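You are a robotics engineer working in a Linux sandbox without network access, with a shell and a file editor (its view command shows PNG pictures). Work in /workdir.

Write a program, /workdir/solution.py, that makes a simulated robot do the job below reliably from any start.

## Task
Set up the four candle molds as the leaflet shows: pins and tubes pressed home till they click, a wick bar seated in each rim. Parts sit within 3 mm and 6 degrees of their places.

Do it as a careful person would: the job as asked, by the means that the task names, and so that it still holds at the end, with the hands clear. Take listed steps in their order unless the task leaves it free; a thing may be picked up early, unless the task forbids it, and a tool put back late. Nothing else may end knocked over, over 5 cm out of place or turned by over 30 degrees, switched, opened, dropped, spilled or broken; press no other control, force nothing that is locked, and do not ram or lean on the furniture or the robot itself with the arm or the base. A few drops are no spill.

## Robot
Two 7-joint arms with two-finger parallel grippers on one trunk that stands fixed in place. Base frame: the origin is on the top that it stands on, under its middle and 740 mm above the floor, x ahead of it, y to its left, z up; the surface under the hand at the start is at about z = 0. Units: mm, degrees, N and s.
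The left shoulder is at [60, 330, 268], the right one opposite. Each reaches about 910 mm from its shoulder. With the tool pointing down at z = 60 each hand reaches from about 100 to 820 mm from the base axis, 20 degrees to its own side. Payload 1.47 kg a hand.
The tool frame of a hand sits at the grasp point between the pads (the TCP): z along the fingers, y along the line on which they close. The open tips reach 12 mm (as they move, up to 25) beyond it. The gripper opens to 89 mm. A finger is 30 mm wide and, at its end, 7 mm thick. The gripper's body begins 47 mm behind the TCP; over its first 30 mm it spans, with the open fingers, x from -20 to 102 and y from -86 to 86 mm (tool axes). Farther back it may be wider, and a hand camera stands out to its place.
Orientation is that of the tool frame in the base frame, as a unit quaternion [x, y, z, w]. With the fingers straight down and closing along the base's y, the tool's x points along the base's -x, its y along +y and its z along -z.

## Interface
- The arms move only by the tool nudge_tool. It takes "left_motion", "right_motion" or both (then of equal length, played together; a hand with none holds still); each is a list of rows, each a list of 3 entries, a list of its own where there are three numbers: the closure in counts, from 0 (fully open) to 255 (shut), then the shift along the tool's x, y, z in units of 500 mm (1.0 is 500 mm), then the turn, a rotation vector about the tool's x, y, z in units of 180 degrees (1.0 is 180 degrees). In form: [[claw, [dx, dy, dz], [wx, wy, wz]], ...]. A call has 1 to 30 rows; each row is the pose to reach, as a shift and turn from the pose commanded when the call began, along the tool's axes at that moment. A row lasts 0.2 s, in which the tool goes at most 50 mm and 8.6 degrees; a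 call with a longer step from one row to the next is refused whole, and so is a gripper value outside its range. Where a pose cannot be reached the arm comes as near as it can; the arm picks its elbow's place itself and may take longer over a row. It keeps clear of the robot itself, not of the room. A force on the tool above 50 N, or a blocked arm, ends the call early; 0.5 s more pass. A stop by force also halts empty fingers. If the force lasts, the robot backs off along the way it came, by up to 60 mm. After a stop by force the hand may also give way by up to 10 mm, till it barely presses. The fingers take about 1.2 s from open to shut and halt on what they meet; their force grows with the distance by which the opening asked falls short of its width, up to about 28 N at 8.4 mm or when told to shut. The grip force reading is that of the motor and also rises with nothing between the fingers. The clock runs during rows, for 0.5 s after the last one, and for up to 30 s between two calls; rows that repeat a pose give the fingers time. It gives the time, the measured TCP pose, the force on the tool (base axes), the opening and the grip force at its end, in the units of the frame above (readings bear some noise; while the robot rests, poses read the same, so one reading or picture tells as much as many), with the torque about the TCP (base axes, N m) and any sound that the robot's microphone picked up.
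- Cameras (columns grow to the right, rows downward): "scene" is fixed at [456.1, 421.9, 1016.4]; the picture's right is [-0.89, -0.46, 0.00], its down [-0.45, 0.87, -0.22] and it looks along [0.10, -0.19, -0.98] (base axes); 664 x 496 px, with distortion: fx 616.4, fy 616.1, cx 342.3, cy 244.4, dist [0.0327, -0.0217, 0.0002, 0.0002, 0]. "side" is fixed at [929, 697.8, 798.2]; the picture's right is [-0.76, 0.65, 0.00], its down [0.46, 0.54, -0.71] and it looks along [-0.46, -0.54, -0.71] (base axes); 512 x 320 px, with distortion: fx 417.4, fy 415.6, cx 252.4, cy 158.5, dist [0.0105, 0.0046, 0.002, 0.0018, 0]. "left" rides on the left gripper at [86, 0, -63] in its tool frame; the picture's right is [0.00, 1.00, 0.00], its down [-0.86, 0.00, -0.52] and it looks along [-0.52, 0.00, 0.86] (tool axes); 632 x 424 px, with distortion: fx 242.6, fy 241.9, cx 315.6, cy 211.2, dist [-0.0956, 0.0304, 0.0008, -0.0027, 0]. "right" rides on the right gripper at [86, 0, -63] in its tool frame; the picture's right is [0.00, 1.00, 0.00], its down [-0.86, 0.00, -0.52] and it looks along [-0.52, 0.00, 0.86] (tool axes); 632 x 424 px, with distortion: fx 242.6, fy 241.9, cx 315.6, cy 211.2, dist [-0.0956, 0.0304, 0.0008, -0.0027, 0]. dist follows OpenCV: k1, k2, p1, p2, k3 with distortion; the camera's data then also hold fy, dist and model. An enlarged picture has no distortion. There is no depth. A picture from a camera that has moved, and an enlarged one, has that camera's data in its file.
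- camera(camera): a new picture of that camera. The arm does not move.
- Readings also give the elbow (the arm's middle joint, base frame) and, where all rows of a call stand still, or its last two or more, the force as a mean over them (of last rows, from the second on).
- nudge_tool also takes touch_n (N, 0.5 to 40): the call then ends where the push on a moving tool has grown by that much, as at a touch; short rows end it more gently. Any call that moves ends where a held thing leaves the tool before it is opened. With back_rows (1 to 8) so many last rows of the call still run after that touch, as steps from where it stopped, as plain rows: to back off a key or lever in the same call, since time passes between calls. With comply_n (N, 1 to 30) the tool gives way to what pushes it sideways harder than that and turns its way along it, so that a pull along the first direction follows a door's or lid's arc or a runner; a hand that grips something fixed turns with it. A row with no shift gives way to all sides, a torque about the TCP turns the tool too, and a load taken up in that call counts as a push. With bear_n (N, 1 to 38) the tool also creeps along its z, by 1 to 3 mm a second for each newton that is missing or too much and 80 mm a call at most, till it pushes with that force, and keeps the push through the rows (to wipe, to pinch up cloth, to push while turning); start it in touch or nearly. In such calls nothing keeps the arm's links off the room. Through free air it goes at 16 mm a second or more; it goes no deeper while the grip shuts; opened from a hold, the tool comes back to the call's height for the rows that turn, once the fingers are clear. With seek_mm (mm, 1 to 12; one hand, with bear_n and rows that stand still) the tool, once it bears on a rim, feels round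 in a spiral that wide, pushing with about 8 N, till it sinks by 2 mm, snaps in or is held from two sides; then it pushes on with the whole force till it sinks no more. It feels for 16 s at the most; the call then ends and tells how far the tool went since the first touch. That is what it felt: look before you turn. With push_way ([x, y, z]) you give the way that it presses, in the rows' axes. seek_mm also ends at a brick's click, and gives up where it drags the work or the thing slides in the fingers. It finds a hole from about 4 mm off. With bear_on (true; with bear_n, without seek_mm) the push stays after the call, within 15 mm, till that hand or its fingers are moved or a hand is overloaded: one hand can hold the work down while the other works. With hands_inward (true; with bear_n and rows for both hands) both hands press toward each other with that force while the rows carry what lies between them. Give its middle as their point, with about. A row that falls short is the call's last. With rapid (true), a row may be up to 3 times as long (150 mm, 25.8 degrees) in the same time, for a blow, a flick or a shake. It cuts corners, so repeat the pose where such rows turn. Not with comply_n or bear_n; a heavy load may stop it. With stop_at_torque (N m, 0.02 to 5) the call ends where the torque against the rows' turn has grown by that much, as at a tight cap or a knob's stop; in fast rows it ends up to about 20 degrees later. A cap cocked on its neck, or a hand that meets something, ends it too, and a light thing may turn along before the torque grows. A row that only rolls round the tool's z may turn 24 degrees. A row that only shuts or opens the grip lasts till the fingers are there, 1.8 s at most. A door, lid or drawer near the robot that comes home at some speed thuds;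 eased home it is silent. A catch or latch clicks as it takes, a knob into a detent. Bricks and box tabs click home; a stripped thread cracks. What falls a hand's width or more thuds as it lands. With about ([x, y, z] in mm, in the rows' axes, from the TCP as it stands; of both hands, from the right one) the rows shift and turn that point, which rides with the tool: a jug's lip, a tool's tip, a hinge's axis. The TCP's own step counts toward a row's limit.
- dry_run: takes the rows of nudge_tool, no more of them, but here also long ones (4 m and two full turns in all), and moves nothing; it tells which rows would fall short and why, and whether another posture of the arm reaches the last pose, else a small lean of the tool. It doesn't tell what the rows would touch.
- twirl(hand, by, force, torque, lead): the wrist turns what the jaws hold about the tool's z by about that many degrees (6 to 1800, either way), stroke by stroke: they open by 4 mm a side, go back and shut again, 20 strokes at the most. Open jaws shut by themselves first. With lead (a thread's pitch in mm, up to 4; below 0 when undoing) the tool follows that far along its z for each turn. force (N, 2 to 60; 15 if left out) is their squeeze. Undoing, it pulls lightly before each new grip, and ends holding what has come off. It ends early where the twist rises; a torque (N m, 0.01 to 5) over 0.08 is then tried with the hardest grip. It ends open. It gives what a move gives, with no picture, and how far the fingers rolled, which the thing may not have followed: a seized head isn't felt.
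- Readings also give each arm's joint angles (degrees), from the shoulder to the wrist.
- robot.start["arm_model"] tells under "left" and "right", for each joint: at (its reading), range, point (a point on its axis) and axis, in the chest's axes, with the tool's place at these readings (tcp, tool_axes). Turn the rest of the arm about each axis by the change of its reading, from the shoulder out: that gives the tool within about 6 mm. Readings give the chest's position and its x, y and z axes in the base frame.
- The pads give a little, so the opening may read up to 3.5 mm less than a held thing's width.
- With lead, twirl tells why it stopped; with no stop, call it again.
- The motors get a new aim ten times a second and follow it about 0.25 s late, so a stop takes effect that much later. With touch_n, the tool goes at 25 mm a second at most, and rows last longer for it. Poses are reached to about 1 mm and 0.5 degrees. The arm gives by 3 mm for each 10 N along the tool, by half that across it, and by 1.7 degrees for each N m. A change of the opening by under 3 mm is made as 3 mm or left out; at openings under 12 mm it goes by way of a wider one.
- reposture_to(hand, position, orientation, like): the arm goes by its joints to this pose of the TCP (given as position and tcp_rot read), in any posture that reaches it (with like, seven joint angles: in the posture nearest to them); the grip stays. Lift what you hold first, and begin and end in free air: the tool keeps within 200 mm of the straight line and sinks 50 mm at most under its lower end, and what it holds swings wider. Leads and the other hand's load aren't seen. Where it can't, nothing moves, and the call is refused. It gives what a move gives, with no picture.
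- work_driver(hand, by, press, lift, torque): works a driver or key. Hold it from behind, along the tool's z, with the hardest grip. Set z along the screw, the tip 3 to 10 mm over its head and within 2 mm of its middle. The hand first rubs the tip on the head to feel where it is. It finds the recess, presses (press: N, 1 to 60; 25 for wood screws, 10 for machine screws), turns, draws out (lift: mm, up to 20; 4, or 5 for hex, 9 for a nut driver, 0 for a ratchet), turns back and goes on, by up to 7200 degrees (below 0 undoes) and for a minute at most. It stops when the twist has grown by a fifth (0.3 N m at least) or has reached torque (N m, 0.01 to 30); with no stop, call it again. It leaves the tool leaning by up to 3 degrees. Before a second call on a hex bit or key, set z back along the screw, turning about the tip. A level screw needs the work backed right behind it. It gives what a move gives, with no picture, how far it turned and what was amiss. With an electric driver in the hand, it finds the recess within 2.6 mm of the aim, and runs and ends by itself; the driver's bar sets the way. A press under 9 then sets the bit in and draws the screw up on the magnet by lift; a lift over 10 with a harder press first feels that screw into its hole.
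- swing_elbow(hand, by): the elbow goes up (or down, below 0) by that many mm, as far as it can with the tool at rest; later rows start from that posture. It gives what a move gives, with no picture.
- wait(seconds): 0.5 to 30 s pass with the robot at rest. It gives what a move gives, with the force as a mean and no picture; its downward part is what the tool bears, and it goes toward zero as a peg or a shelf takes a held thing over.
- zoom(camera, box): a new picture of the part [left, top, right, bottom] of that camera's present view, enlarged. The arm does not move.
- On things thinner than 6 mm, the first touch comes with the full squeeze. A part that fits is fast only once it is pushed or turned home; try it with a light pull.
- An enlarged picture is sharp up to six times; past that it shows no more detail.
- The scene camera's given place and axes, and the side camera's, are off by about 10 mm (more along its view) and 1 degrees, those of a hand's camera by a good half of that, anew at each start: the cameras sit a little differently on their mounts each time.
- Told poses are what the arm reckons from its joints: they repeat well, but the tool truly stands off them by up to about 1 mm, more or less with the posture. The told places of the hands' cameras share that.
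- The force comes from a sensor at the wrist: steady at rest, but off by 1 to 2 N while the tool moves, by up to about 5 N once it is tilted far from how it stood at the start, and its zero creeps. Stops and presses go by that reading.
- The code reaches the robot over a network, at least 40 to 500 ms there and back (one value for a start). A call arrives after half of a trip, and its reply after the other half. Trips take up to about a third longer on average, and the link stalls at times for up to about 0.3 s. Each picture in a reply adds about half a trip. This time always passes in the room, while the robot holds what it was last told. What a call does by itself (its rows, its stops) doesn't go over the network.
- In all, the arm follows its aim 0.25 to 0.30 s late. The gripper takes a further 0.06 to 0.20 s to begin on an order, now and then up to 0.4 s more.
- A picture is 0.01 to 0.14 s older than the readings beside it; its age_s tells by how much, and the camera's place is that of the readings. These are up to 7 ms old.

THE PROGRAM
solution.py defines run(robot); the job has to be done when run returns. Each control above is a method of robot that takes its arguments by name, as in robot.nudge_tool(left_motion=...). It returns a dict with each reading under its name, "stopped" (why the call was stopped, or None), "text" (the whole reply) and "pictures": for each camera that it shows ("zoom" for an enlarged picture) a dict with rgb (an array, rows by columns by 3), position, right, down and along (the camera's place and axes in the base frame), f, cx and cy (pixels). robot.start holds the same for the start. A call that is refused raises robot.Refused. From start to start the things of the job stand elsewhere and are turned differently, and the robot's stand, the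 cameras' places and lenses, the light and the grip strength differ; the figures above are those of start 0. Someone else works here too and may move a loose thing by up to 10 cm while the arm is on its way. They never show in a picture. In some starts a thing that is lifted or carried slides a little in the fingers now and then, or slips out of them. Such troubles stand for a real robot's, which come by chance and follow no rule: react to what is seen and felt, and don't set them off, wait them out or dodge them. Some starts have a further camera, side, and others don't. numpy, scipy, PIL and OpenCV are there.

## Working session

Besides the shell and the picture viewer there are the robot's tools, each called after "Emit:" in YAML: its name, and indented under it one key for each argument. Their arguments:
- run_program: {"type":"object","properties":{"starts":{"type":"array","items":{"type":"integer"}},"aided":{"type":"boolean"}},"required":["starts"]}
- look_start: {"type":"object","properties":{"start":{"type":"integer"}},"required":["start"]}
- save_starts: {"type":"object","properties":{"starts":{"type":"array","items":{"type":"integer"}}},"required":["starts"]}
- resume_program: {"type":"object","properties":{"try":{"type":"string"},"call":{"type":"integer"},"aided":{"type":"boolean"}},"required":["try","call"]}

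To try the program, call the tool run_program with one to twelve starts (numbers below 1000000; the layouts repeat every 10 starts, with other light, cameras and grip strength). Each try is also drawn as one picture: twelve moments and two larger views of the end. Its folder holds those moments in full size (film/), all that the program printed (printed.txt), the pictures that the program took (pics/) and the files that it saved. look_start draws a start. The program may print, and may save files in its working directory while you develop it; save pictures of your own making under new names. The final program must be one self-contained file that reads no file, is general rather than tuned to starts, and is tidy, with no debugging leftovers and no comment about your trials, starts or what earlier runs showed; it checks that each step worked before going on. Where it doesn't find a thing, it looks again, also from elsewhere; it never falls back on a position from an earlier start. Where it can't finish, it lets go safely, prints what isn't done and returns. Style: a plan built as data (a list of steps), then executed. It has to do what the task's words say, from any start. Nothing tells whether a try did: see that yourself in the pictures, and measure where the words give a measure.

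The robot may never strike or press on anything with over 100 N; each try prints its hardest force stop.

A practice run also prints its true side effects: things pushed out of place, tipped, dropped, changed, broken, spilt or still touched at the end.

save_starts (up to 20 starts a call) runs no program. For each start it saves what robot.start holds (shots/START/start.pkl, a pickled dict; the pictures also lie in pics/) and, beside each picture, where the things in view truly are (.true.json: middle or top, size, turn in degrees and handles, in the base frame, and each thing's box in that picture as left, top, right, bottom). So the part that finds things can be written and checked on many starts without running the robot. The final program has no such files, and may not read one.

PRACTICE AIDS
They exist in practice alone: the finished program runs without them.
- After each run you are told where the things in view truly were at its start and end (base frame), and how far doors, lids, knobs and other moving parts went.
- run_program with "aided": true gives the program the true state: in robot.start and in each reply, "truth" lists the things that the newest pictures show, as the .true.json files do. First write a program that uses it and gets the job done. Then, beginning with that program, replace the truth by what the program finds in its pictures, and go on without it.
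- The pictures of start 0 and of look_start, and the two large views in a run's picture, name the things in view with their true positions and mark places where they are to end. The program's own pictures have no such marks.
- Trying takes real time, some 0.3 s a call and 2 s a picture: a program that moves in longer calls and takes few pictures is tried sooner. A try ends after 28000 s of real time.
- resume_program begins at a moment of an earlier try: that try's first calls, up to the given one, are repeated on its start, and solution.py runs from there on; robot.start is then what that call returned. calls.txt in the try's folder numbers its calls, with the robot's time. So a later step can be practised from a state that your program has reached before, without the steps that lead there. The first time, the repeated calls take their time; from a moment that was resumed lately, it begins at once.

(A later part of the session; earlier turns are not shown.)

```bash
cd /workdir && cat dev/src/00* dev/src/10* dev/src/20* 2>/dev/null
```

```text
"""Sets up the four candle molds: pins, tall tubes, short tubes, then wick bars.

Poses are 4 x 4 matrices in the base frame; lengths are mm and angles degrees.
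"""
import itertools
from collections import namedtuple
from functools import cached_property

import cv2
import numpy as np
from scipy import ndimage
from scipy.optimize import least_squares
from scipy.spatial.transform import Rotation

RANDOM = np.random.default_rng(1)


class Setback(Exception):
    """An attempt did not work out; the step may look again and retry."""


# ---------------------------------------------------------------- geometry

def frame(position=(0, 0, 0), axes=np.eye(3)):
    pose = np.eye(4)
    pose[:3, :3], pose[:3, 3] = axes, position
    return pose


def shift(x=0.0, y=0.0, z=0.0):
    return frame((x, y, z))


def turn(axis, angle):
    """A turn about x, y or z; an array of angles gives an array of poses."""
    i, j = {"x": (1, 2), "y": (2, 0), "z": (0, 1)}[axis]
    angle = np.radians(angle)
    pose = np.tile(np.eye(4), np.shape(angle) + (1, 1))
    pose[..., i, i] = pose[..., j, j] = np.cos(angle)
    pose[..., j, i] = np.sin(angle)
    pose[..., i, j] = -np.sin(angle)
    return pose


def place(pose, points):
    """The points, given in the pose's frame, in the frame around it."""
    return points @ pose[..., :3, :3].swapaxes(-1, -2) + pose[..., None, :3, 3]


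def displaced(pose, change, axes=np.eye(3)):
    """The pose shifted by change[:3] and turned by change[3:], both along the given axes."""
    change = np.asarray(change, float)
    result = np.tile(pose, change.shape[:-1] + (1, 1))
    spin = Rotation.from_rotvec(change[..., 3:] @ axes.T, degrees=True).as_matrix()
    result[..., :3, :3] = spin @ pose[:3, :3]
    result[..., :3, 3] += change[..., :3] @ axes.T
    return result


def difference(start, end):
    """The shift and the rotation vector, in base axes, that lead from start to end."""
    spin = Rotation.from_matrix(end[:3, :3] @ start[:3, :3].T).as_rotvec(degrees=True)
    return np.r_[end[:3, 3] - start[:3, 3], spin]


def raised(pose, height):
    return shift(z=height) @ pose


def heading(vector):
    return np.degrees(np.arctan2(vector[1], vector[0]))


def lean(vector):
    """The angle between a unit vector and straight up."""
    return np.degrees(np.arccos(np.clip(vector[2], -1, 1)))


norm = np.linalg.norm
inverse = np.linalg.inv
DOWNWARD = turn("y", 180)
CORNERS = np.array(list(itertools.product((1, -1), repeat=3)))


class Solid:
    """A box, or a cylinder along its z, with a round bore along its z if one is given."""

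    def __init__(self, pose, half, cylinder=False, bore=0.0):
        self.pose, self.half = pose, np.array(half, float)
        self.cylinder, self.bore = cylinder, bore

    def at(self, pose):
        return Solid(pose @ self.pose, self.half, self.cylinder, self.bore)

    def grown(self, growth):
        return Solid(self.pose, self.half + growth, self.cylinder)

    def local(self, points):
        return (points - self.pose[:3, 3]) @ self.pose[:3, :3]

    @cached_property
    def top(self):
        x, y, z = np.abs(self.pose[2, :3]) * self.half
        return self.pose[2, 3] + z + (np.hypot(x, y) if self.cylinder else x + y)

    @property
    def bottom(self):
        return 2 * self.pose[2, 3] - self.top

    def distance(self, points):
        """The signed distance of the points from the surface."""
        x, y, z = np.moveaxis(np.abs(self.local(points)), -1, 0)
        if self.cylinder:
            x = np.hypot(x, y) - self.half[0]
            y = np.minimum(x, 0)
        else:
            x, y = x - self.half[0], y - self.half[1]
        z = z - self.half[2]
        outside = np.sqrt(np.maximum(x, 0) ** 2 + np.maximum(y, 0) ** 2 + np.maximum(z, 0) ** 2)
        return outside + np.minimum(np.maximum(np.maximum(x, y), z), 0)

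    def hides(self, points, eye, growth=0.0):
        """Which of the points the solid hides from the eye."""
        start, half = self.local(points), np.maximum(self.half + growth, 0.01)
        way = self.local(eye) - start + 1e-9
        near, far = (-half * np.sign(way) - start) / way, (half * np.sign(way) - start) / way
        near, far = np.maximum(near.max(-1), 0), np.minimum(far.min(-1), 1)
        if self.cylinder:
            square = (way[..., :2] ** 2).sum(-1)
            closest = np.clip(-(start[..., :2] * way[..., :2]).sum(-1) / square, near, far)
            return (near < far) & (norm(start[..., :2] + closest[..., None] * way[..., :2], axis=-1) < half[0])
        return near < far

    def edges(self, eye, spacing):
        """Points on the edges and on the outline seen from the eye, with their directions."""
        points, ways = [], []

        def line(middle, axis):
            count = max(2, round(2 * self.half[axis] / spacing))
            along = ((np.arange(count) + 0.5) / count * 2 - 1) * self.half[axis]
            ways.append(np.tile(np.eye(3)[axis], (count, 1)))
            points.append(middle + along[:, None] * ways[-1])

        def circle(radius, z):
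            angle = np.linspace(0, 2 * np.pi, max(10, round(2 * np.pi * radius / spacing)), endpoint=False)
            points.append(np.c_[radius * np.cos(angle), radius * np.sin(angle), z + 0 * angle])
            ways.append(np.c_[-np.sin(angle), np.cos(angle), 0 * angle])

        eye, radius = self.local(eye), self.half[0]
        if self.bore:
            circle(self.bore, np.copysign(self.half[2], eye[2]))
        if self.cylinder:
            circle(radius, self.half[2])
            circle(radius, -self.half[2])
            if np.hypot(*eye[:2]) > radius:
                for side in (1, -1):
                    angle = np.arctan2(eye[1], eye[0]) + side * np.arccos(radius / np.hypot(*eye[:2]))
                    line(radius * np.array([np.cos(angle), np.sin(angle), 0]), 2)
        else:
            for axis, a, b in itertools.product(range(3), (1, -1), (1, -1)):
                line(self.half * np.roll([0, a, b], axis), axis)
        return place(self.pose, np.vstack(points)), np.vstack(ways) @ self.pose[:3, :3].T


def box(middle, size, bore=0.0):
    return Solid(frame(middle), np.divide(size, 2), bore=bore)


def cylinder(radius, low, high, x=0.0, y=0.0, bore=0.0):
    return Solid(shift(x, y, (low + high) / 2), (radius, radius, (high - low) / 2), True, bore)


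# ---------------------------------------------------------------- the kit

class Shape:
    """What a thing looks like: its solids, and how densely its edges are sampled."""

    def __init__(self, name, spacing, *solids):
        self.name, self.spacing, self.solids = name, spacing, solids
        self.length = 2 * solids[0].half[2]


class Thing:
    """A shape at a pose. slot is the mold that a part is in; a lost part has to be looked for."""

    def __init__(self, shape, pose, lost=False):
        self.shape, self.pose, self.slot, self.lost = shape, pose, None, lost

    @property
    def middle(self):
        return self.pose[:3, 3]

    @property
    def solids(self):
        return [solid.at(self.pose) for solid in self.shape.solids]

    @property
    def corners(self):
        return np.vstack([place(solid.pose, CORNERS * solid.half) for solid in self.solids])


MAT_TOP, PLATE_TOP, BASE_TOP = 8.0, 24.0, 36.0
SLOTS = (-117.0, -39.0, 39.0, 117.0)
PIN_HOLES = [(u, -84.0) for u in (-215.0, -255.0, -295.0, -335.0)]
TUBE_RADIUS, BAR_WIDTH = 23.0, 18.0

PIN = Shape("wick pin", 4, cylinder(2, -57.5, 57.5))
TALL = Shape("tall tube", 4, cylinder(TUBE_RADIUS, -45, 45, bore=20))
SHORT = Shape("short tube", 4, cylinder(TUBE_RADIUS, -30, 30, bore=20))
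TIP = Shape("pin's tip", 1, cylinder(2, 0, 12))
BAR = Shape("wick bar", 2.5, box((0, 0, 2), (56, BAR_WIDTH, 10), bore=3), box((0, 0, -5), (36, BAR_WIDTH, 4)))
BASE = Shape("base", 3, cylinder(19, PLATE_TOP, BASE_TOP, bore=4.5))
RACK = Shape("rack", 7, *(cylinder(19, PLATE_TOP + 0.3, BASE_TOP, x=u) for u in SLOTS),
             box((0, 0, 16), (320, 90, 16)))
BOARD = Shape("board", 12, box((0, 0, 4), (760, 300, MAT_TOP)), box((-275, -84, 21), (160, 30, 26)))
LEAFLET = Shape("leaflet", 12, Solid(shift(0, 28.5, 132.5) @ turn("x", 27), (210, 1.5, 149)))
TUBES = (TALL, SHORT)


# ---------------------------------------------------------------- vision

class View:
    """A picture with its camera. fix corrects the told pose; blockers are the robot's solids in the way."""

    def __init__(self, picture, fix=np.eye(4), blockers=()):
        self.rgb = cv2.GaussianBlur(picture["rgb"].astype("f4"), (0, 0), 0.7)
        axes = Rotation.from_matrix(np.c_[picture["right"], picture["down"], picture["along"]])
        self.told, self.fix = frame(picture["position"], axes.as_matrix()), fix
        self.focal = np.array([picture["f"], picture.get("fy", picture["f"])])
        self.centre = np.array([picture["cx"], picture["cy"]])
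        self.lens = np.array(picture.get("dist", np.zeros(5)), float)
        self.size = np.array(self.rgb.shape[1::-1])
        self.fields = {}
        self.open = np.pad(np.ones(self.size[::-1] - 6, "u1"), 3)
        for solid in blockers:
            self.mask(solid)

    def mask(self, solid):
        corners = np.array(list(itertools.product((1, 0, -1), repeat=3))) * solid.half
        corners = place(solid.pose, corners)
        ahead = corners[place(inverse(self.pose), corners)[:, 2] > 15]
        if len(ahead) > 2:
            cv2.fillConvexPoly(self.open, cv2.convexHull(self.project(ahead).round().astype("i4")), 0)

    @property
    def pose(self):
        return self.told @ self.fix

    @property
    def eye(self):
        return self.pose[:3, 3]

    def project(self, points):
        pose = self.pose
        x, y, z = np.moveaxis((points - pose[:3, 3]) @ pose[:3, :3], -1, 0)
        x, y = x / np.maximum(z, 1), y / np.maximum(z, 1)
        k1, k2, p1, p2, k3 = self.lens
        square = np.minimum(x * x + y * y, 5)
        gain = 1 + square * (k1 + square * (k2 + square * k3))
        bent = (x * gain + 2 * p1 * x * y + p2 * (square + 2 * x * x),
                y * gain + 2 * p2 * x * y + p1 * (square + 2 * y * y))
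        return np.stack(bent, -1) * self.focal + self.centre

    def rays(self, pixels):
        lens = np.array([[self.focal[0], 0, self.centre[0]], [0, self.focal[1], self.centre[1]], [0, 0, 1]])
        flat = cv2.undistortPoints(np.array(pixels, float).reshape(-1, 1, 2), lens, self.lens)[:, 0]
        rays = np.c_[flat, np.ones(len(flat))] @ self.pose[:3, :3].T
        return rays / norm(rays, axis=1, keepdims=True)

    def scale(self, point):
        """Pixels to the millimetre at a point."""
        return self.focal[0] / norm(point - self.eye)

    def shows(self, points, others=()):
        shown, eye = self.sample(self.open, self.project(points)) > 0, self.eye
        for solid in others:
            shown[shown] = ~solid.hides(points[shown], eye, -0.2)
        return shown

    def sample(self, image, pixels):
        column, row = np.moveaxis(np.clip(pixels + 0.5, 0, self.size - 1).astype(int), -1, 0)
        return image[row, column]

    @cached_property
    def slopes(self):
        """The gradient of each colour's logarithm, which shadows leave unchanged."""
        level = np.log(self.rgb + 25)
        return [cv2.Sobel(level, cv2.CV_32F, *order, scale=1 / 8) for order in ((1, 0), (0, 1))]

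    def field(self, blur):
        """The direction of edges as a vector at twice their angle, of length 1 on a clear edge."""
        if blur not in self.fields:
            x, y = self.slopes
            xx, xy, yy = (x * x).mean(2), (x * y).mean(2), (y * y).mean(2)
            field = np.dstack([yy - xx, -2 * xy]) / (xx + yy + 0.025 ** 2)[..., None]
            self.fields[blur] = cv2.GaussianBlur(field, (0, 0), blur)
        return self.fields[blur]

    def edginess(self, pixels, along, blur):
        """From -1 to 1, how well the picture has edges that run along the given directions at the pixels."""
        field, x, y = self.sample(self.field(blur), pixels), along[..., 0], along[..., 1]
        return (field[..., 0] * (x * x - y * y) + field[..., 1] * 2 * x * y) / (x * x + y * y + 1e-9)

    def colour(self, name):
        """For each pixel, from 0 to 1, how well it has that colour."""
        if name not in self.fields:
            red, green, blue = np.moveaxis(self.rgb / (self.rgb.sum(2, keepdims=True) + 20), -1, 0)
            lit = self.rgb.sum(2) / 60 - 1
            cues = {"green": [(green - red) / 0.05 - 0.4, (green - blue) / 0.02 + 0.5],
                    "red": [(red - green - 2 * np.abs(green - blue)) / 0.1 - 1],
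                    "yellow": [(green - blue - 0.7 * (red - green)) / 0.05 - 2.2, (red - green) / 0.02 + 2],
                    "wood": [(red - blue) / 0.25],
                    "grey": [2 - (red - blue) / 0.05, 2 - (green - red) / 0.03, lit]}[name]
            self.fields[name] = np.clip(np.min(cues, 0), 0, 1)
        return self.fields[name]


class Outline:
    """The edges of a shape that one view should show, in the shape's own frame."""

    def __init__(self, shape, pose, view, others):
        eye = place(inverse(pose), view.eye[None])[0]
        points, ways = [], []
        for solid in shape.solids:
            edge, way = solid.edges(eye, shape.spacing)
            hidden = np.any([other.hides(edge, eye, -0.25 if other is solid else 0.2)
                             for other in shape.solids], 0)
            points.append(edge[~hidden])
            ways.append(way[~hidden])
        points, ways = np.vstack(points), np.vstack(ways)
        shown = view.shows(place(pose, points), others)
        self.view, self.points, self.ways = view, points[shown], ways[shown]
        self.share = shown.mean()
        self.weights = norm(np.diff(view.project(place(pose, np.stack([self.points, self.points + self.ways]))),
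                                    axis=0)[0], axis=-1)

    def drawn(self, pose):
        """The pixels of the edge points, and the edges' directions there."""
        pixels = self.view.project(place(pose, self.points))
        along = self.view.project(place(pose, self.points + self.ways)) - pixels
        return pixels, along / (norm(along, axis=-1, keepdims=True) + 1e-9)

    def contrast(self, pose, colour):
        """How much more of a colour lies just inside the outline than just outside it."""
        hull = cv2.convexHull(self.drawn(pose)[0].astype("f4"))[:, 0]
        sides = np.roll(hull, -1, 0) - hull
        lengths = norm(sides, axis=1) + 1e-6
        outward = np.c_[sides[:, 1], -sides[:, 0]] / lengths[:, None] * 4 * self.view.scale(pose[:3, 3])
        border = hull + np.linspace(0.1, 0.9, 5)[:, None, None] * sides
        inside, outside = (self.view.sample(self.view.colour(colour), border + way) for way in (-outward, outward))
        return np.average((inside - outside).mean(0), weights=lengths)

    def match(self, pose, reach):
        """Looks for each edge within so many pixels; returns the misfit as a function of the pose."""
        pixels, along = self.drawn(pose)
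        normal = np.c_[-along[:, 1], along[:, 0]]
        offsets = np.linspace(-reach - 1, reach + 1, 31)
        spots = (pixels[:, None] + offsets[:, None] * normal[:, None]).astype("f4")
        slope = sum(cv2.remap(image, spots, None, cv2.INTER_CUBIC) * normal[:, axis, None, None]
                    for axis, image in enumerate(self.view.slopes))
        strength = norm(slope, axis=2)
        before, peak, after = strength[:, :-2], strength[:, 1:-1], strength[:, 2:]
        merit = (peak >= before) * (peak > after) * peak / (peak + 0.05) / (1 + (offsets[1:-1] / reach) ** 2)
        best = np.arange(len(pixels)), merit.argmax(1)
        between = (after - before)[best] / np.maximum(2 * (2 * peak - before - after)[best], 1e-6)
        found = offsets[1:-1][best[1]] + np.clip(between, -0.5, 0.5) * (offsets[1] - offsets[0])
        target = (pixels * normal).sum(1) + found
        weight = (merit[best] > 0) * peak[best] / (peak[best] + 0.03)
        return lambda at: weight * ((self.view.project(place(at, self.points)) * normal).sum(-1) - target)


def outlines(shape, pose, views, others=()):
    drawn = [Outline(shape, pose, view, others) for view in views]
    return [outline for outline in drawn if outline.share > 0.25 and len(outline.points) > 8]


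def agreement(drawn, pose, blur=0.6):
    if not drawn:
        return 0.0
    edges = [outline.view.edginess(*outline.drawn(pose), blur) for outline in drawn]
    return np.average(np.concatenate(edges, -1), -1, np.concatenate([outline.weights for outline in drawn]))


def polished(drawn, pose, change, spread, axes, reaches):
    """Robust least squares on the edges, with the spread as a prior on the change of pose."""
    probes = np.vstack([np.zeros(6), np.eye(6) * 0.05])
    for reach in reaches:
        misfits = [outline.match(displaced(pose, change, axes), reach) for outline in drawn]
        for _ in range(3):
            poses = displaced(pose, change + probes, axes)
            errors = np.concatenate([misfit(poses) for misfit in misfits], -1)
            slope = (errors[1:] - errors[0]).T / 0.05
            weight = 0.3 / (1 + (errors[0] / max(0.5, reach / 4)) ** 2)
            normal = slope.T @ (slope * weight[:, None]) + np.diag(spread ** -2.0)
            change = change - np.linalg.solve(normal, slope.T @ (weight * errors[0]) + change / spread ** 2)
    return change


def fit(shape, pose, views, spread, others=(), axes=np.eye(3), tries=4):
    """The pose near the given one at which the shape's edges agree best with the views, and how well."""
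    spread = np.maximum(spread, 1e-3)
    drawn = outlines(shape, pose, views, others)
    if not drawn:
        return pose, 0.0
    pixels = spread[:3].max() * max(outline.view.scale(pose[:3, 3]) for outline in drawn)
    blur = 1.5 if pixels < 10 else 3 if pixels < 30 else 5
    changes = RANDOM.normal(size=(500, 6)) * spread
    for step in (0.35, 0.15, None):
        merit = agreement(drawn, displaced(pose, changes, axes), blur)
        changes = changes[np.argsort(-merit)]
        if step:
            changes = np.repeat(changes[:25], 10, 0) + RANDOM.normal(size=(250, 6)) * spread * step
    starts = [np.zeros(6)]
    for change in changes[:60]:
        if len(starts) < tries and all(norm((change - start) / spread) > 0.6 for start in starts[1:]):
            starts.append(change)
    results = []
    for change in starts:
        for reaches in ((2 * blur, blur + 1), (2.5, 1.5)):
            drawn = outlines(shape, displaced(pose, change, axes), views, others)
            if drawn:
                change = polished(drawn, pose, change, spread, axes, reaches)
        found = displaced(pose, change, axes)
        results.append((found, float(agreement(drawn, found)) - 0.002 * norm(change / spread) ** 2))
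    return max(results, key=lambda result: result[1])
```

```bash
cd /workdir && cat dev/src/25* dev/src/30*
```

```text
# ---------------------------------------------------------------- finding things

def face_fit(views, colour, face, poses, spread):
    """The pose, starting from the given ones, at which a flat face has a colour and its surround lacks it."""
    thin = face.half.argmin()
    grid = np.insert(np.array(list(itertools.product(np.linspace(-1, 1, 9), repeat=2))), thin, 0, axis=1)
    border = grid[np.abs(grid).max(1) == 1]
    inside = place(face.pose, np.vstack([grid * (face.half - 12), border * (face.half - 12)]))
    outside = place(face.pose, np.vstack([border * (face.half + 12), border * (face.half + 40)]))
    points = np.vstack([inside, outside])
    weights = np.r_[np.full(len(inside), 1 / len(inside)), np.full(len(outside), -0.6 / len(outside))]
    for narrowing in (1, 0.5, 0.25, 0.1):
        poses = np.concatenate([displaced(pose, RANDOM.normal(size=(40, 6)) * spread * narrowing) for pose in poses])
        placed, merit = place(poses, points), 0
        for view in views:
            pixels = view.project(placed)
            seen = view.sample(view.open, pixels)
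            merit = merit + ((view.sample(view.colour(colour), pixels) - 0.5) * seen) @ weights
        poses = poses[np.argsort(-merit)[:8]]
    return poses[0], merit.max()


def find_layout(views):
    """The rough poses of the board, the rack and the leaflet, or None where the views do not show them."""
    guesses = Patch(views, shift(500), (600, 800)).oblongs("green", MAT_TOP, 12, 760, 300, 1)
    if not guesses:
        return None
    board, merit = face_fit(views, "green", BOARD.solids[0], [raised(guesses[0], -MAT_TOP)] * 8, [40, 40, 0, 0, 0, 8])
    plate = box((0, 0, PLATE_TOP), (320, 90, 0))
    rack, _ = face_fit(views, "grey", plate, [board @ shift(y=side) for side in (50, -50) * 4], [20, 20, 0, 0, 0, 4])
    if (inverse(board) @ rack)[1, 3] > 0:
        board, rack = board @ turn("z", 180), rack @ turn("z", 180)
    guesses = [board @ shift(along, -310) for along in range(-250, 251, 25)]
    leaflet, _ = face_fit(views, "grey", LEAFLET.solids[0], guesses, [30, 30, 0, 0, 0, 13])
    return (board, rack, leaflet) if merit > 0.5 else None


def calibrate(views, shape, rack):
    """The correction of a hand camera's told pose, and the rack's pose, that reconcile all its views."""
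    fitted = [(view, *fit(shape, rack, [view], [9, 9, 4, 0.7, 0.7, 2])) for view in views]
    fitted = [(view, pose) for view, pose, score in fitted if score > 0.3]
    if len(fitted) < 4:
        raise Setback("the rack is not seen clearly enough to gauge the camera")
    prior = np.array([6, 6, 6, 1, 1, 1, 30, 30, 0.05, 0.02, 0.02, 5])
    change = np.zeros(12)

    def apply(values):
        for view in views:
            view.fix = displaced(np.eye(4), values[:6])
        return displaced(rack, values[6:])

    def errors(values):
        pose = apply(values)
        return np.concatenate([misfit(pose) for misfit in misfits] + [values / prior * 2])

    for reach in (2, 3, 2, 1.5):
        misfits = [outline.match(pose, reach) for view, pose in fitted for outline in outlines(shape, pose, [view])]
        change = least_squares(errors, change, loss="soft_l1", f_scale=0.4, x_scale=prior).x
        fitted = [(view, apply(change)) for view, _ in fitted]
    return views[0].fix, apply(change)


def level_axes(thing):
    """Axes along a lying thing, across it and up; the base's own for a rod that stands."""
    along = thing.pose[:3, 0 if thing.shape is BAR else 2]
    if abs(along[2]) > 0.8:
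        return np.eye(3)
    across = np.cross([0, 0, 1], along) / np.hypot(*along[:2])
    return np.c_[along, across, np.cross(along, across)]


def standing(thing):
    return thing.shape is not BAR and abs(thing.pose[2, 2]) > 0.8


def refit(thing, views, along, across, sink, tilt, others=(), tries=4):
    """Fits a resting thing that may be off by so many mm along, across and in height, and so many degrees in tilt."""
    spin = 8.0 if thing.shape is not PIN else 3.0
    turns = (tilt, tilt, 0) if standing(thing) else (2 * tilt if thing.shape is BAR else 0, min(tilt, spin), spin)
    return fit(thing.shape, thing.pose, views, [along, across, sink, *turns], others, level_axes(thing), tries)


def likeness(thing, views, others):
    """How well the views show a thing: mostly by its edges, and by its colour where that is its own."""
    drawn = outlines(thing.shape, thing.pose, views, others)
    edges = float(agreement(drawn, thing.pose))
    if standing(thing) or thing.shape is PIN or not drawn:
        return edges
    colour = "yellow" if thing.shape is BAR else "grey"
    return 0.7 * edges + 0.3 * np.mean([outline.contrast(thing.pose, colour) for outline in drawn])


def peaks(image, size, least, count):
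    """The flat indices of the highest local maxima."""
    found = np.flatnonzero((image == ndimage.maximum_filter(image, size)) & (image > least))
    return found[np.argsort(-image.ravel()[found])][:count]


class Patch:
    """A level rectangle to search in some views. others are the known solids, table the top that is seen under it."""

    def __init__(self, views, pose, half, others=(), table=None):
        self.views, self.pose, self.half, self.others, self.table = views, pose, half, others, table

    def grid(self, height, cell):
        x, y = np.meshgrid(*(np.arange(-size, size + 1, cell) for size in self.half))
        return place(raised(self.pose, height), np.dstack([x, y, 0 * x]))

    def painted(self, colour, points):
        """For each point, how much of a colour the views show there, and whether any of them shows it."""
        total, count = np.zeros((2, *points.shape[:-1]), "f4")
        for view in self.views:
            shown = view.shows(points, self.others)
            if self.table:
                shown &= self.table.distance(view.eye + (points - view.eye) / (1 - points[..., 2:] / view.eye[2])) < 1
            total[shown] += view.sample(view.colour(colour), view.project(points[shown]))
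            count += shown
        return np.stack([total / np.maximum(count, 1), np.minimum(count, 1)], -1)

    def oblongs(self, colour, height, cell, length, width, count):
        """The poses, x along the length, of the best oblongs of a colour."""
        points = self.grid(height, cell)
        painted = self.painted(colour, points)
        reach = round((np.hypot(length, width) / 2 + 3 + width / 5) / cell)
        x, y = np.meshgrid(*[np.arange(-reach, reach + 1) * cell] * 2)
        angles, responses = np.arange(0, 180, 12), []
        for angle in np.radians(angles):
            beyond = np.maximum(np.abs(x * np.cos(angle) + y * np.sin(angle)) - length / 2,
                                np.abs(y * np.cos(angle) - x * np.sin(angle)) - width / 2)
            inside, rim = (cv2.filter2D(painted, -1, zone / zone.sum(), borderType=cv2.BORDER_CONSTANT)
                           for zone in (beyond < 0, (beyond > 2) & (beyond < 3 + width / 5)))
            responses.append(inside[..., 0] / (0.4 + 0.6 * inside[..., 1]) - 0.8 * rim[..., 0] / (rim[..., 1] + 0.01))
        best, which = np.max(responses, 0), np.argmax(responses, 0).ravel()
        return [frame(points.reshape(-1, 3)[i], self.pose[:3, :3]) @ turn("z", angles[which[i]])
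                for i in peaks(best, round(width * 0.8 / cell), 0.2, count)]

    def rims(self, shape, count):
        """The poses of standing tubes whose rims the views seem to show."""
        middles = self.grid(MAT_TOP + shape.length, 2.5)
        angle = np.radians(np.arange(0, 360, 20))
        ring, way = np.c_[np.cos(angle), np.sin(angle), 0 * angle], np.c_[-np.sin(angle), np.cos(angle), 0 * angle]
        total, seen = np.zeros((2, *middles.shape[:-1]))
        for view in self.views:
            shown = view.shows(middles, self.others)
            points = middles[shown][:, None] + ring * 21.5
            pixels = view.project(points)
            blur = max(1.5, round(view.scale(self.pose[:3, 3])))
            total[shown] += view.edginess(pixels, view.project(points + way) - pixels, blur).mean(1)
            seen += shown
        return [shift(*middles.reshape(-1, 3)[i] - (0, 0, shape.length / 2))
                for i in peaks(total / np.maximum(seen, 1), 15, 0.2, count)]

    def rods(self, count):
        """The poses of fallen pins: from each small red spot, the way in which the views show a brass rod."""
        points = np.stack([self.grid(height, 2) for height in range(2, 60, 8)])
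        red = self.painted("red", points)[..., 0]
        spots = ndimage.gaussian_filter(red, (0, 1, 1)) - ndimage.gaussian_filter(red, (0, 5, 5))
        ways = (turn("z", np.arange(0, 360, 1.5))[:, None] @ turn("y", np.arange(55, 126, 2.5))).reshape(-1, 4, 4)
        for head in points.reshape(-1, 3)[peaks(spots, 9, 0.2, count)]:
            poses = frame(head) @ ways @ shift(z=4.5 - PIN.length / 2)
            poses = poses[poses[:, 2, 3] - poses[:, 2, 2] * PIN.length / 2 > -2]
            shaft, merit = place(poses, np.outer(np.linspace(-55, 45, 21), (0, 0, 1))), 0
            for view in self.views:
                pixels = view.project(shaft)
                along = pixels[:, -1:] - pixels[:, :1]
                merit = merit + (view.edginess(pixels, along, 1.5) * view.sample(view.colour("wood"), pixels)).mean(1)
            yield poses[merit.argmax()]

    def guesses(self, shape, count, heights):
        if shape is PIN:
            return list(self.rods(count + 3))
        if shape is BAR:
            spots = [spot for height in heights for spot in self.oblongs("yellow", height + 8, 2, 56, BAR_WIDTH, count)]
            return [spot @ shift(z=-2) @ turn("x", roll) for spot in spots for roll in (0, 90, -90, 180)]
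        spots = [spot for height in heights for spot in self.oblongs("grey", height + 24, 3, shape.length, 46, count)]
        return [spot @ shift(z=-2) @ turn("y", 90) for spot in spots] + self.rims(shape, min(count, 4))

    def fitted(self, thing):
        """Fits a guess to the nearest views and returns its likeness."""
        near = sorted(self.views, key=lambda view: -view.scale(thing.middle))
        near = [outline.view for outline in outlines(thing.shape, thing.pose, near, self.others)][:4]
        if standing(thing):
            plays = [(2.5, 2.5, 0.5, 1.5) if thing.shape is PIN else (4, 4, 1.5, 0.5)]
        else:
            plays = [(10, 5, 3, 6) if thing.shape in TUBES else (3, 3, 3, 6), (2, 2, 1.5, 3)]
        for play in plays:
            thing.pose, score = refit(thing, near, *play, self.others, 3)
            if score < 0.2:
                return 0.0
        return likeness(thing, near, self.others)

    def detect(self, shapes, count, hints=(), heights=(MAT_TOP,)):
        """Things of those shapes that rest at about those heights or as hinted, with their likeness, best first."""
        things = [*hints, *(Thing(shape, pose) for shape in shapes for pose in self.guesses(shape, count, heights))]
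        kept, taken = [], [solid for solid in self.others if solid.half[0] > 3]
        for thing, score in sorted([(thing, self.fitted(thing)) for thing in things], key=lambda item: -item[1]):
            if score > 0.25 and all(solid.distance(thing.middle) > (12 if thing.shape in TUBES else 0) for solid in taken):
                kept.append((thing, score))
                taken += [solid.grown(5 * (thing.shape not in TUBES)) for solid in thing.solids]
        return kept


def table_top(views, board):
    """The table as far as it reaches in front of the board: to where its wood gives way to the floor."""
    patch = Patch(views, board @ shift(y=260), (380, 100))
    painted = patch.painted("wood", patch.grid(0, 4)).sum(1)
    wood = painted[:, 0] / (painted[:, 1] + 1)
    drop = wood[:-4] - wood[4:]
    edge = 166 + 4 * (drop.argmax() if drop.max() > 0.2 else len(drop))
    return box((0, edge - 1000, 0), (4000, 2000, 20)).at(board)


# ---------------------------------------------------------------- the arm's model

LOWEST = np.array([-175.0, -116, -175, -3, -175, -95, -175])
HIGHEST = np.array([175.0, 118, 175, 181, 175, 178, 175])
EASY_POSTURE = np.array([0.0, 0, 0, 90, 0, 70, 0])
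LINK_OFFSETS = np.array([[0, 0, 0], [0, 0, 0], [52.5, 0, 293], [-77.5, 0, 342.5],
                         [0, 0, 0], [-76, 0, 97], [0, 0, 149.8]])
# Balls that cover the left arm's links: joint, x, y, z, radius. The right arm is its mirror image.
LINK_BALLS = np.array([
    (0, 0, 0, -205, 60), (0, 0, 0, -135, 58), (0, 0, 0, -65, 60), (0, 0, 5, 0, 58),
    (1, 0, -45, 0, 56), (1, 0, -84, 0, 52), (1, 0, -86, 60, 46), (1, 0, -75, 115, 46), (1, 0, -10, 145, 52),
    (2, 0, 0, 195, 48), (2, 25, -10, 245, 44), (2, 52.5, -10, 293, 50),
    (3, 0, 30, 0, 48), (3, 0, 68, 0, 46), (3, -35, 68, 45, 44), (3, -65, 62, 90, 44), (3, -77.5, 5, 105, 48),
    (4, 0, 0, -170, 46), (4, 0, 30, -110, 34), (4, 0, 58, -55, 34), (4, 0, 55, 0, 42),
    (5, 0, -5, 0, 44), (5, -40, 0, 0, 44), (5, -76, 0, -20, 46), (5, -76, 0, 30, 44), (5, -76, 0, 85, 46)])
FINGER_BALLS = 12


def fingertip(opening):
    """How far the tips reach beyond the TCP."""
    return float(np.interp(opening, [0, 25, 46, 60, 75, 89], [24.3, 24.5, 23, 20.5, 17, 12]))


def hand_balls(opening, closed=None):
    """Balls that cover the gripper, in the tool frame, pads first; with the tips as long as they get in closing."""
    tip, half = fingertip(closed or opening), opening / 2
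    pads = [ball for x, y in itertools.product((1, -1), (1, -1)) for ball in (
        (11 * x, y * (half + 4.5), tip - 4.5, 4.7), (8 * x, y * (half + 8), tip - 17, 8.5),
        (8 * x, y * (half + 8), tip - 33, 8.5))]
    body = [ball for y in (1, -1) for ball in (
        (0, y * (half + 14), tip - 52, 16), (0, y * (half / 2 + 47), tip - 80, 19),
        (0, y * 22, -82, 34), (0, y * 22, -120, 36))]
    return np.array(pads + body + [(-45, 0, -98, 24), (96, 0, -85, 27), (55, 0, -112, 15)])


def hand_solids(opening):
    """What of the gripper gets into its own camera's view, in the tool frame."""
    tip, half = fingertip(opening), opening / 2
    fingers = [solid for y in (1, -1) for solid in (
        box((0, y * (half + 5), tip - 21), (32, 10, 44)), box((0, y * (half + 10), tip - 30), (30, 16, 46)),
        box((0, y * (half + 22), tip - 62), (32, 34, 48)), box((0, y * (half / 2 + 45), tip - 80), (34, 56, 44)))]
    return fingers + [box((0, 0, -100), (60, 120, 108))]


def load_balls(shape, grip):
    """Balls that cover a held part, in the tool frame."""
    half = shape.solids[0].half
    axis, radius = (0, 10.0) if shape is BAR else (2, half[0] + 2)
    along = np.linspace(-1, 1, 5)[:, None] * (half[axis] - 0.4 * radius) * np.eye(3)[axis]
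    return np.c_[place(grip, along), np.full(5, radius)]


def gap(balls, radii, obstacles):
    """The least distance between each set of balls and the obstacles, counted up to 60 mm."""
    least = np.full(balls.shape[:-1], 60.0)
    radii = np.broadcast_to(radii, least.shape)
    bottom = balls[..., 2] - radii
    for solid in obstacles:
        low = bottom < solid.top + 30
        least[low] = np.minimum(least[low], solid.distance(balls[low]) - radii[low])
    return least.min(-1)


class Arm:
    """The kinematics of one arm. Postures are arrays of seven joint readings."""

    def __init__(self, side):
        self.outward = 1 if side == "left" else -1
        self.shoulder = np.array([60.0, 330.0 * self.outward, 268.0])
        self.signs = np.array([-1.0, 1, -1, 1, -1, 1, -1]) if side == "left" else np.ones(7)

    def frames(self, postures):
        """The frames of the seven joints, then the tool's."""
        angles, pose, frames = np.asarray(postures) * self.signs, frame(self.shoulder), []
        for joint, offset in enumerate(LINK_OFFSETS):
            frames.append(pose @ turn("zy"[joint % 2], angles[..., joint]))
            pose = frames[-1] @ frame(offset)
        return np.stack(frames + [pose @ turn("z", 180)], -3)

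    def tool(self, postures):
        return self.frames(postures)[..., 7, :, :]

    def postures(self, pose):
        """The postures that put the tool at a pose, for each few degrees of the last joint."""
        last = np.arange(-171.0, 172, 3) * self.signs[6]
        wrist = pose @ turn("z", 180) @ frame(-LINK_OFFSETS[6]) @ turn("z", -last) @ frame(-LINK_OFFSETS[5])
        reach = wrist[:, :3, 3] - self.shoulder
        upper, lower = LINK_OFFSETS[2], LINK_OFFSETS[3]
        bend = ((reach ** 2).sum(1) - upper @ upper - lower @ lower) / (2 * norm(upper) * norm(lower))
        near = np.abs(bend) <= 1
        last, wrist, reach = last[near], wrist[near, :3, :3], reach[near]
        fourth = np.degrees(np.arccos(bend[near]) + np.arctan2(*upper[::2]) - np.arctan2(*lower[::2]))
        span = upper + turn("y", fourth)[:, :3, :3] @ lower
        slant = np.degrees(np.arctan2(span[:, 0], span[:, 2]))
        reach = reach / norm(reach, axis=1, keepdims=True)
        hinge = (wrist[:, :, 1] * reach).sum(1)
        across = wrist[:, :, 1] - hinge[:, None] * reach
        size = norm(across, axis=1) + 1e-9
        across, swing = across / size[:, None], -hinge / (np.tan(np.radians(fourth - slant)) * size)
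        found = []
        for elbow, shoulder in itertools.product((1, -1), (1, -1)):
            sideways = elbow * np.sqrt(np.clip(1 - swing ** 2, 0, 1))
            x = swing[:, None] * across + sideways[:, None] * np.cross(reach, across)
            third = np.stack([x, np.cross(reach, x), reach], -1) @ turn("y", -slant)[:, :3, :3]
            rest = (third @ turn("y", fourth)[:, :3, :3]).swapaxes(1, 2) @ wrist
            angles = np.degrees([
                np.arctan2(shoulder * third[:, 1, 2], shoulder * third[:, 0, 2]),
                shoulder * np.arccos(np.clip(third[:, 2, 2], -1, 1)),
                np.arctan2(shoulder * third[:, 2, 1], -shoulder * third[:, 2, 0]), np.radians(fourth),
                np.arctan2(-rest[:, 0, 1], rest[:, 1, 1]), np.arctan2(-rest[:, 2, 0], rest[:, 2, 2]),
                np.radians(last)]).T * self.signs
            found.append(angles[np.abs(swing) <= 1])
        found = np.vstack(found)
        return found[self.slack(found) > 0]

    @staticmethod
    def slack(postures):
        """How far the postures stay from the joints' limits, and from an elbow folded shut."""
        return np.minimum(np.minimum(postures - LOWEST, HIGHEST - postures).min(-1) - 4, 168 - postures[..., 3])

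    def follow(self, postures, pose, steps=4):
        """The postures that a straight move of the tool to a pose ends in, and which of them get there."""
        for left in [*range(steps, 0, -1), 1, 1]:
            frames = self.frames(postures)
            tool, axes = frames[:, 7], np.stack([frames[:, j, :3, 2 - j % 2] for j in range(7)], 1)
            axes = axes * self.signs[:, None]
            jacobian = np.concatenate([np.cross(axes, tool[:, None, :3, 3] - frames[:, :7, :3, 3]), axes * 200], 2)
            spin = Rotation.from_matrix(pose[..., :3, :3] @ tool[:, :3, :3].swapaxes(1, 2)).as_rotvec()
            error = np.c_[pose[..., :3, 3] - tool[:, :3, 3], spin * 200]
            effort = np.linalg.solve(jacobian.swapaxes(1, 2) @ jacobian + np.eye(6), error[..., None] / left)
            postures = postures + np.degrees(jacobian @ effort)[..., 0]
        return postures, (norm(error, axis=1) < 1) & (self.slack(postures) > 0)

    def balls(self, postures, tool_balls):
        frames = self.frames(postures)
        links = frames[..., LINK_BALLS[:, 0].astype(int), :3, :]
        offsets = LINK_BALLS[:, 1:4] * (1, self.outward, 1)
        centres = np.einsum("...ij,...j->...i", links[..., :3], offsets) + links[..., 3]
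        return (np.concatenate([centres, place(frames[..., 7, :, :], tool_balls[:, :3])], -2),
                np.r_[LINK_BALLS[:, 4], tool_balls[:, 3]])

    def clearance(self, postures, tool_balls, obstacles):
        """The room to spare, after a margin that is wide for the links and slim for the pads."""
        balls, radii = self.balls(postures, tool_balls)
        links = len(LINK_BALLS)
        margins = np.r_[np.full(links, 10.0), np.zeros(FINGER_BALLS), np.full(len(tool_balls) - FINGER_BALLS, 4.0)]
        room = gap(balls[..., 4:, :], (radii + margins)[4:], obstacles)
        for inner, outer in ((slice(0, 12), slice(19, None)), (slice(12, 19), slice(links + FINGER_BALLS, None))):
            apart = norm(balls[..., inner, None, :] - balls[..., None, outer, :], axis=-1)
            room = np.minimum(room, (apart - radii[inner, None] - radii[outer] - 12).min((-1, -2)))
        return room

    def swing(self, posture, obstacles):
        """The range through which the first joint can turn before the shoulder's housing meets something."""
        angles = np.arange(-180.0, 181, 3)
        balls, radii = self.balls(np.outer(np.r_[posture[0], angles], np.eye(7)[0]), np.zeros((0, 4)))
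        room = gap(balls[:, 4:6], radii[4:6] + 20, obstacles)
        blocked = angles[room[1:] < min(room[0] - 3, 0)]
        return blocked[blocked < posture[0]].max(initial=-180), blocked[blocked > posture[0]].min(initial=180)

    def route(self, start, end, tool_balls, obstacles):
        """Postures that lead from start to end with straight, free lines between them."""
        ends = np.array([start, end])
        allowed = self.clearance(ends, tool_balls, obstacles) - 3

        def stretch(origin, target):
            """The postures along a line for as long as it is free, and whether that is all of it."""
            postures = np.linspace(origin, target, int(np.abs(target - origin).max() / 2) + 2)
            away = np.abs(postures[:, None] - ends).max(2)
            least = np.minimum((allowed + 0.15 * away).min(1), 10)
            blocked = self.clearance(postures, tool_balls, obstacles) < least
            return (postures[:blocked.argmax()], False) if blocked.any() else (postures, True)

        def grow(tree, target):
            path = tree[norm([path[-1] - target for path in tree], axis=1).argmin()]
            postures, arrived = stretch(path[-1], target)
            tree += [path + [posture] for posture in postures[:0:-8][::-1]]
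            return tree[-1], arrived

        if stretch(start, end)[1]:
            return [end]
        trees = [[start]], [[end]]
        for attempt in range(700):
            which = attempt % 2
            if attempt < 8:
                target = self.follow(ends[[which]], raised(self.tool(ends[which]), 30 + 25 * attempt), 8)[0][0]
            else:
                target = start + RANDOM.random() * (end - start) + RANDOM.normal(size=7) * min(10 + attempt / 2, 70)
            near, _ = grow(trees[which], np.clip(target, LOWEST + 5, HIGHEST - (5, 5, 5, 14, 5, 5, 5)))
            far, joined = grow(trees[1 - which], near[-1])
            if joined:
                break
        else:
            raise Setback("no free way for the arm")
        path = (near + far[-2::-1])[::1 - 2 * which]
        for _ in range(4):
            dense = np.vstack([np.linspace(a, b, 5)[:-1] for a, b in zip(path, path[1:])] + [end])[::-1]
            path, index = [dense[0]], 0
            while index < len(dense) - 1:
                index = next((later for later in range(len(dense) - 1, index + 1, -1)
                              if stretch(dense[index], dense[later])[1]), index + 1)
                path.append(dense[index])
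            end = path[-1]
        return path[1:]
```

```bash
cd /workdir && cat dev/src/40* dev/src/45*
```

```text
# ---------------------------------------------------------------- moving and sensing

class Link:
    """The robot, with its latest readings and a count of the clicks that it has heard."""

    def __init__(self, robot):
        self.robot, self.readings, self.clicks = robot, robot.start, 0

    def call(self, control, **arguments):
        reply = getattr(self.robot, control)(**arguments)
        if "left_position" in reply:
            self.readings = reply
        heard = [line for line in reply["text"].splitlines() if line.startswith("heard")]
        self.clicks += any("snap" in line or "click" in line for line in heard)
        return reply


class Hand:
    """One arm with its gripper and camera. load is the held part and grip its pose in the tool frame."""

    def __init__(self, link, side):
        self.link, self.side, self.arm = link, side, Arm(side)
        self.claw, self.load, self.grip, self.grasp = 0, None, None, None
        picture = link.robot.start["pictures"][side]
        self.first_view = View(picture)
        self.mount = inverse(self.pose) @ self.first_view.told
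        self.fix, self.calibrated = np.eye(4), False

    def reading(self, name):
        return np.array(self.link.readings[f"{self.side}_{name}"], float)

    @property
    def pose(self):
        return frame(self.reading("position"), Rotation.from_quat(self.reading("tcp_rot")).as_matrix())

    @property
    def posture(self):
        return self.reading("joint angles")

    @property
    def opening(self):
        return float(self.reading("gripper_width"))

    def tool_balls(self):
        balls = hand_balls(self.opening)
        return np.vstack([balls, load_balls(self.load.shape, self.grip)]) if self.load else balls

    def body(self):
        """The whole arm as cubes, for the other arm to avoid and for cameras to ignore."""
        centres, radii = self.arm.balls(self.posture, self.tool_balls()[FINGER_BALLS:])
        return [box(centre, [1.8 * radius] * 3) for centre, radius in zip(centres, radii)]

    def checked(self, reply):
        """Raises if the held part is gone or the hand ran into something; tells whether the call was stopped."""
        if self.load:
            self.load.pose = self.pose @ self.grip
            if self.opening < {PIN: 2.5, BAR: 8}.get(self.load.shape, 40):
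                self.load.lost, self.load = True, None
                raise Setback("the part slipped out of the fingers")
        return bool(reply["stopped"])

    def nudge(self, change, step=20.0, rest=1, **options):
        """Shifts and turns the tool by a change given in base axes; tells whether it was stopped."""
        axes = self.pose[:3, :3]
        offset, spin = change[:3] @ axes, change[3:] @ axes
        count = int(np.clip(np.ceil(max(norm(offset) / step, norm(spin) / 6)), 1, 30 - rest))
        rows = [[self.claw, (offset * share / 500).tolist(), (spin * share / 180).tolist()]
                for share in np.minimum(np.arange(1, count + rest + 1) / count, 1)]
        try:
            return self.checked(self.link.call("nudge_tool", **{f"{self.side}_motion": rows}, **options))
        except self.link.robot.Refused as refusal:
            raise Setback(f"a move was refused: {refusal}") from None

    def move(self, pose, step=20.0):
        """A straight move through free air."""
        for _ in range(3):
            if not self.nudge(difference(self.pose, pose), step):
                return
            if norm(self.reading("wrist_force")) > 15:
                break
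        raise Setback("the hand met something on its way")

    def settle(self, pose, within=0.3):
        """Takes out what the joints' friction leaves of the way to a pose."""
        for _ in range(4):
            error = difference(self.pose, pose)
            if norm(error[:2]) < within and abs(error[2]) < 1 and norm(error[3:]) < 0.3:
                return
            self.nudge(error, rest=2)

    def feel(self, pose, force=5.0, step=5.0):
        """A straight move that ends at a touch; tells whether it touched."""
        return self.nudge(difference(self.pose, pose), step, touch_n=force)

    def set_opening(self, width):
        self.claw = round(np.interp(width, [0, 6, 18.9, 32.8, 44, 57.1, 72.1, 88.7],
                                    [255, 240, 200, 160, 128, 90, 50, 0]))
        for _ in range(2):
            if abs(self.opening - width) < 1.5 or not self.nudge(np.zeros(6), rest=0):
                return

    def release(self, width):
        part, self.load = self.load, None
        self.set_opening(width)
        return part

    def travel(self, end, obstacles):
        """Goes to a posture by the joints, in legs short enough for the arm to take them straight."""
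        for corner in self.arm.route(self.posture, end, self.tool_balls(), obstacles):
            start = self.posture
            count = int(np.abs(corner - start).max() / 45) + 1
            for posture in np.linspace(start, corner, count + 1)[1:]:
                self.leg(posture)

    def leg(self, posture):
        pose, way = self.arm.tool(posture), np.abs(posture - self.posture).max()
        if way < 0.5:
            return
        try:
            reply = self.link.call("reposture_to", hand=self.side, position=pose[:3, 3].tolist(), like=posture.tolist(),
                                   orientation=Rotation.from_matrix(pose[:3, :3]).as_quat().tolist())
        except self.link.robot.Refused:
            if way < 12:
                return self.move(pose)
            self.leg((self.posture + posture) / 2)
            if np.abs(posture - self.posture).max() > 0.8 * way:
                raise Setback("the arm does not take the planned way") from None
            return self.leg(posture)
        if self.checked(reply) and norm(difference(self.pose, pose)[:3]) > 5:
            raise Setback("the arm met something on its way")

    def look(self, around=None, margin=12.0):
        """A picture from rest; given points, an enlarged one of the part that holds them."""
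        self.checked(self.link.call("wait", seconds=0.5))
        if around is None:
            picture = self.link.call("camera", camera=self.side)["pictures"][self.side]
        else:
            picture = self.link.call("zoom", camera=self.side, box=self.window(around, margin))["pictures"]["zoom"]
        view = View(picture, self.fix)
        view.tool = view.told @ inverse(self.mount)
        for solid in hand_solids(self.opening):
            view.mask(solid.at(view.tool))
        return view

    def window(self, points, margin):
        lens = self.first_view
        pixels = lens.project(place(lens.told @ inverse(self.pose @ self.mount @ self.fix), points))
        low, high = pixels.min(0) - margin, pixels.max(0) + margin
        half = np.clip(((high - low) / lens.size).max(), 0.2, 1) * lens.size / 2
        middle = np.clip((low + high) / 2, half, lens.size - half)
        return np.r_[np.ceil(middle - half), np.floor(middle + half)].astype(int).tolist()

    def gauge_load(self, view):
        """Corrects the grip by where a view shows the held part; tells how well it shows it."""
        spread = [4, 1, 3, 0.7, 4, 0.7]
        pose, score = fit(self.load.shape, view.tool @ self.grip, [view], spread, axes=view.tool[:3, :3])
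        log('in hand', difference(view.tool @ self.grip, pose).reshape(2, 3) @ view.tool[:3, :3], round(score, 2))
        if score > 0.3:
            self.grip = inverse(view.tool) @ pose
        return score


# ---------------------------------------------------------------- ways to take hold

# grip is the part's pose in the tool frame once the fingers are shut, widths the range that they then read.
# attitude is how the part can be put down again; with a direct grasp it can go straight into a mold.
Grasp = namedtuple("Grasp", "cost pose balls opening widths grip attitude direct")
UPRIGHT = np.eye(4)


def hang(shape, grip, attitude, balls):
    """How far the part, and how far the hand, reach below the part's middle in an attitude."""
    part = -min(solid.at(attitude).bottom for solid in shape.solids)
    return part, (balls[:, 3] - place(attitude @ inverse(grip), balls[:, :3])[:, 2]).max()


def top_grasps(part):
    """Grasps on a standing pin or tube."""
    rod = part.pose @ turn("x", 180 * (part.pose[2, 2] < 0))
    top = part.shape.length / 2
    if part.shape is PIN:
        ways = [(0, 24, (2.5, 6), shift(z=top - 8))]
    else:
        ways = [(cost, opening, (43, 49), shift(z=top + 11.5)) for cost, opening in ((0, 68), (1, 56))]
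        ways += [(2 + abs(tilt) / 30, 68, (43, 49), shift(z=top - 14) @ turn("y", tilt) @ shift(z=13))
                 for tilt in (25, -25, 45, 60)]
    for cost, opening, widths, way in ways:
        balls = hand_balls(opening, widths[1])
        for yaw in range(0, 360, 15):
            yield Grasp(cost, rod @ turn("z", yaw) @ way @ DOWNWARD, balls, opening, widths,
                        inverse(way @ DOWNWARD), turn("y", -55 * (part.shape is PIN)), cost < 2)


def tube_grasps(part):
    """Slanted grasps on a lying tube: square ones to stand it up, and skewed ones to fetch it from afar."""
    level, half = frame(part.middle, level_axes(part)), part.shape.length / 2
    for (tilt, flip), offset, roll in itertools.product(
            [(52, 0), (44, 0), (60, 0), (66, 0), (36, 180), (28, 180), (20, 0), (0, 0)],
            (0, half - 24, half - 12, half - 4, 24 - half), (0, 15, -15)):
        way = turn("x", roll) @ turn("y", tilt) @ DOWNWARD @ turn("z", flip) @ shift(z=-13)
        grip = inverse(shift(offset) @ way) @ turn("y", 90)
        below, hand_below = hang(part.shape, grip, UPRIGHT, hand_balls(70, 46))
        stands = tilt > 25 and hand_below < below - 5
        cost = abs(tilt - 52) / 16 + abs(offset) / 20 + abs(roll) / 12 + 4 * (not stands)
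        for skew, opening in [(0, 70), (0, 58), (12, 78), (-12, 78), (24, 88), (-24, 88),
                              *((skew, 88) for skew in (36, -36, 50, -50, 65, -65, 90))]:
            square, balls = abs(skew) < 30, hand_balls(opening, 46)
            for end in (0, 180):
                rod = level @ turn("z", end)
                pose = rod @ shift(offset) @ turn("z", skew) @ way
                if square:
                    yield Grasp(cost + abs(skew) / 10 + (opening < 60), pose, balls, opening, (43, 49), grip,
                                UPRIGHT if stands else turn("y", 90), False)
                else:
                    yield Grasp(cost + 6, pose, balls, opening, (43, 80), inverse(pose) @ part.pose,
                                frame(axes=part.pose[:3, :3]), False)


def pin_grasps(part):
    """Grasps across a fallen pin, with the camera on the side of its head."""
    level = frame(part.middle, level_axes(part))
    for offset, beyond, opening in itertools.product((32, 15, 45, 0, -15), (8, 4, 0, -1.5), (18, 11)):
        pose = level @ shift(offset, 0, fingertip(opening) - beyond) @ turn("x", 180)
        yield Grasp(abs(offset - 32) / 20 - beyond / 10 + (opening < 15) / 2, pose, hand_balls(opening), opening,
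                    (2.5, 6), inverse(pose) @ part.pose, frame(axes=part.pose[:3, :3]), True)


def bar_grasps(part):
    """Grasps across a bar that lies plug down, and by the ends to turn it toward that or to move it."""
    level = frame(part.middle, level_axes(part))
    _, across, up = part.pose[:3, 2] @ level[:3, :3]
    roll = np.degrees(np.arctan2(-across, up))
    for flip in (0, 180):
        if abs(roll) < 40:
            for tilt, opening in itertools.product((0, 15, -15, 30, -30), (34, 25)):
                way = turn("z", flip) @ turn("y", tilt) @ shift(z=24.3 + abs(tilt) / 6) @ DOWNWARD
                yield Grasp(abs(tilt) / 10 + (opening < 30) / 2 + 2 * (abs(tilt) > 20),
                            part.pose @ way, hand_balls(opening), opening, (16, 20), inverse(way), UPRIGHT, not tilt)
        swing = np.clip(roll, -80, 80)
        attitude = turn("x", roll - swing)
        for tilt, opening in itertools.product(swing * 0.44 + np.array([0, 10, -10, 22, -22]), (74, 65)):
            below = part.middle[2] - min(solid.bottom for solid in part.solids)
            depth = (below - 2 - 15 * abs(np.sin(np.radians(tilt)))) / np.cos(np.radians(tilt))
            pose = level @ turn("x", tilt) @ shift(z=fingertip(56) - depth) @ turn("z", 90 + flip) @ DOWNWARD
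            grip, balls = inverse(pose) @ part.pose, hand_balls(opening, 56)
            below, hand_below = hang(BAR, grip, attitude, balls)
            if depth > -5.5 and hand_below < below + 7:
                yield Grasp(3 + abs(tilt - swing * 0.44) / 12 + (opening < 70), pose, balls, opening, (53, 59),
                            grip, attitude, False)


def grasps(part):
    return list((top_grasps if standing(part) else {PIN: pin_grasps, BAR: bar_grasps}.get(part.shape, tube_grasps))(part))
```

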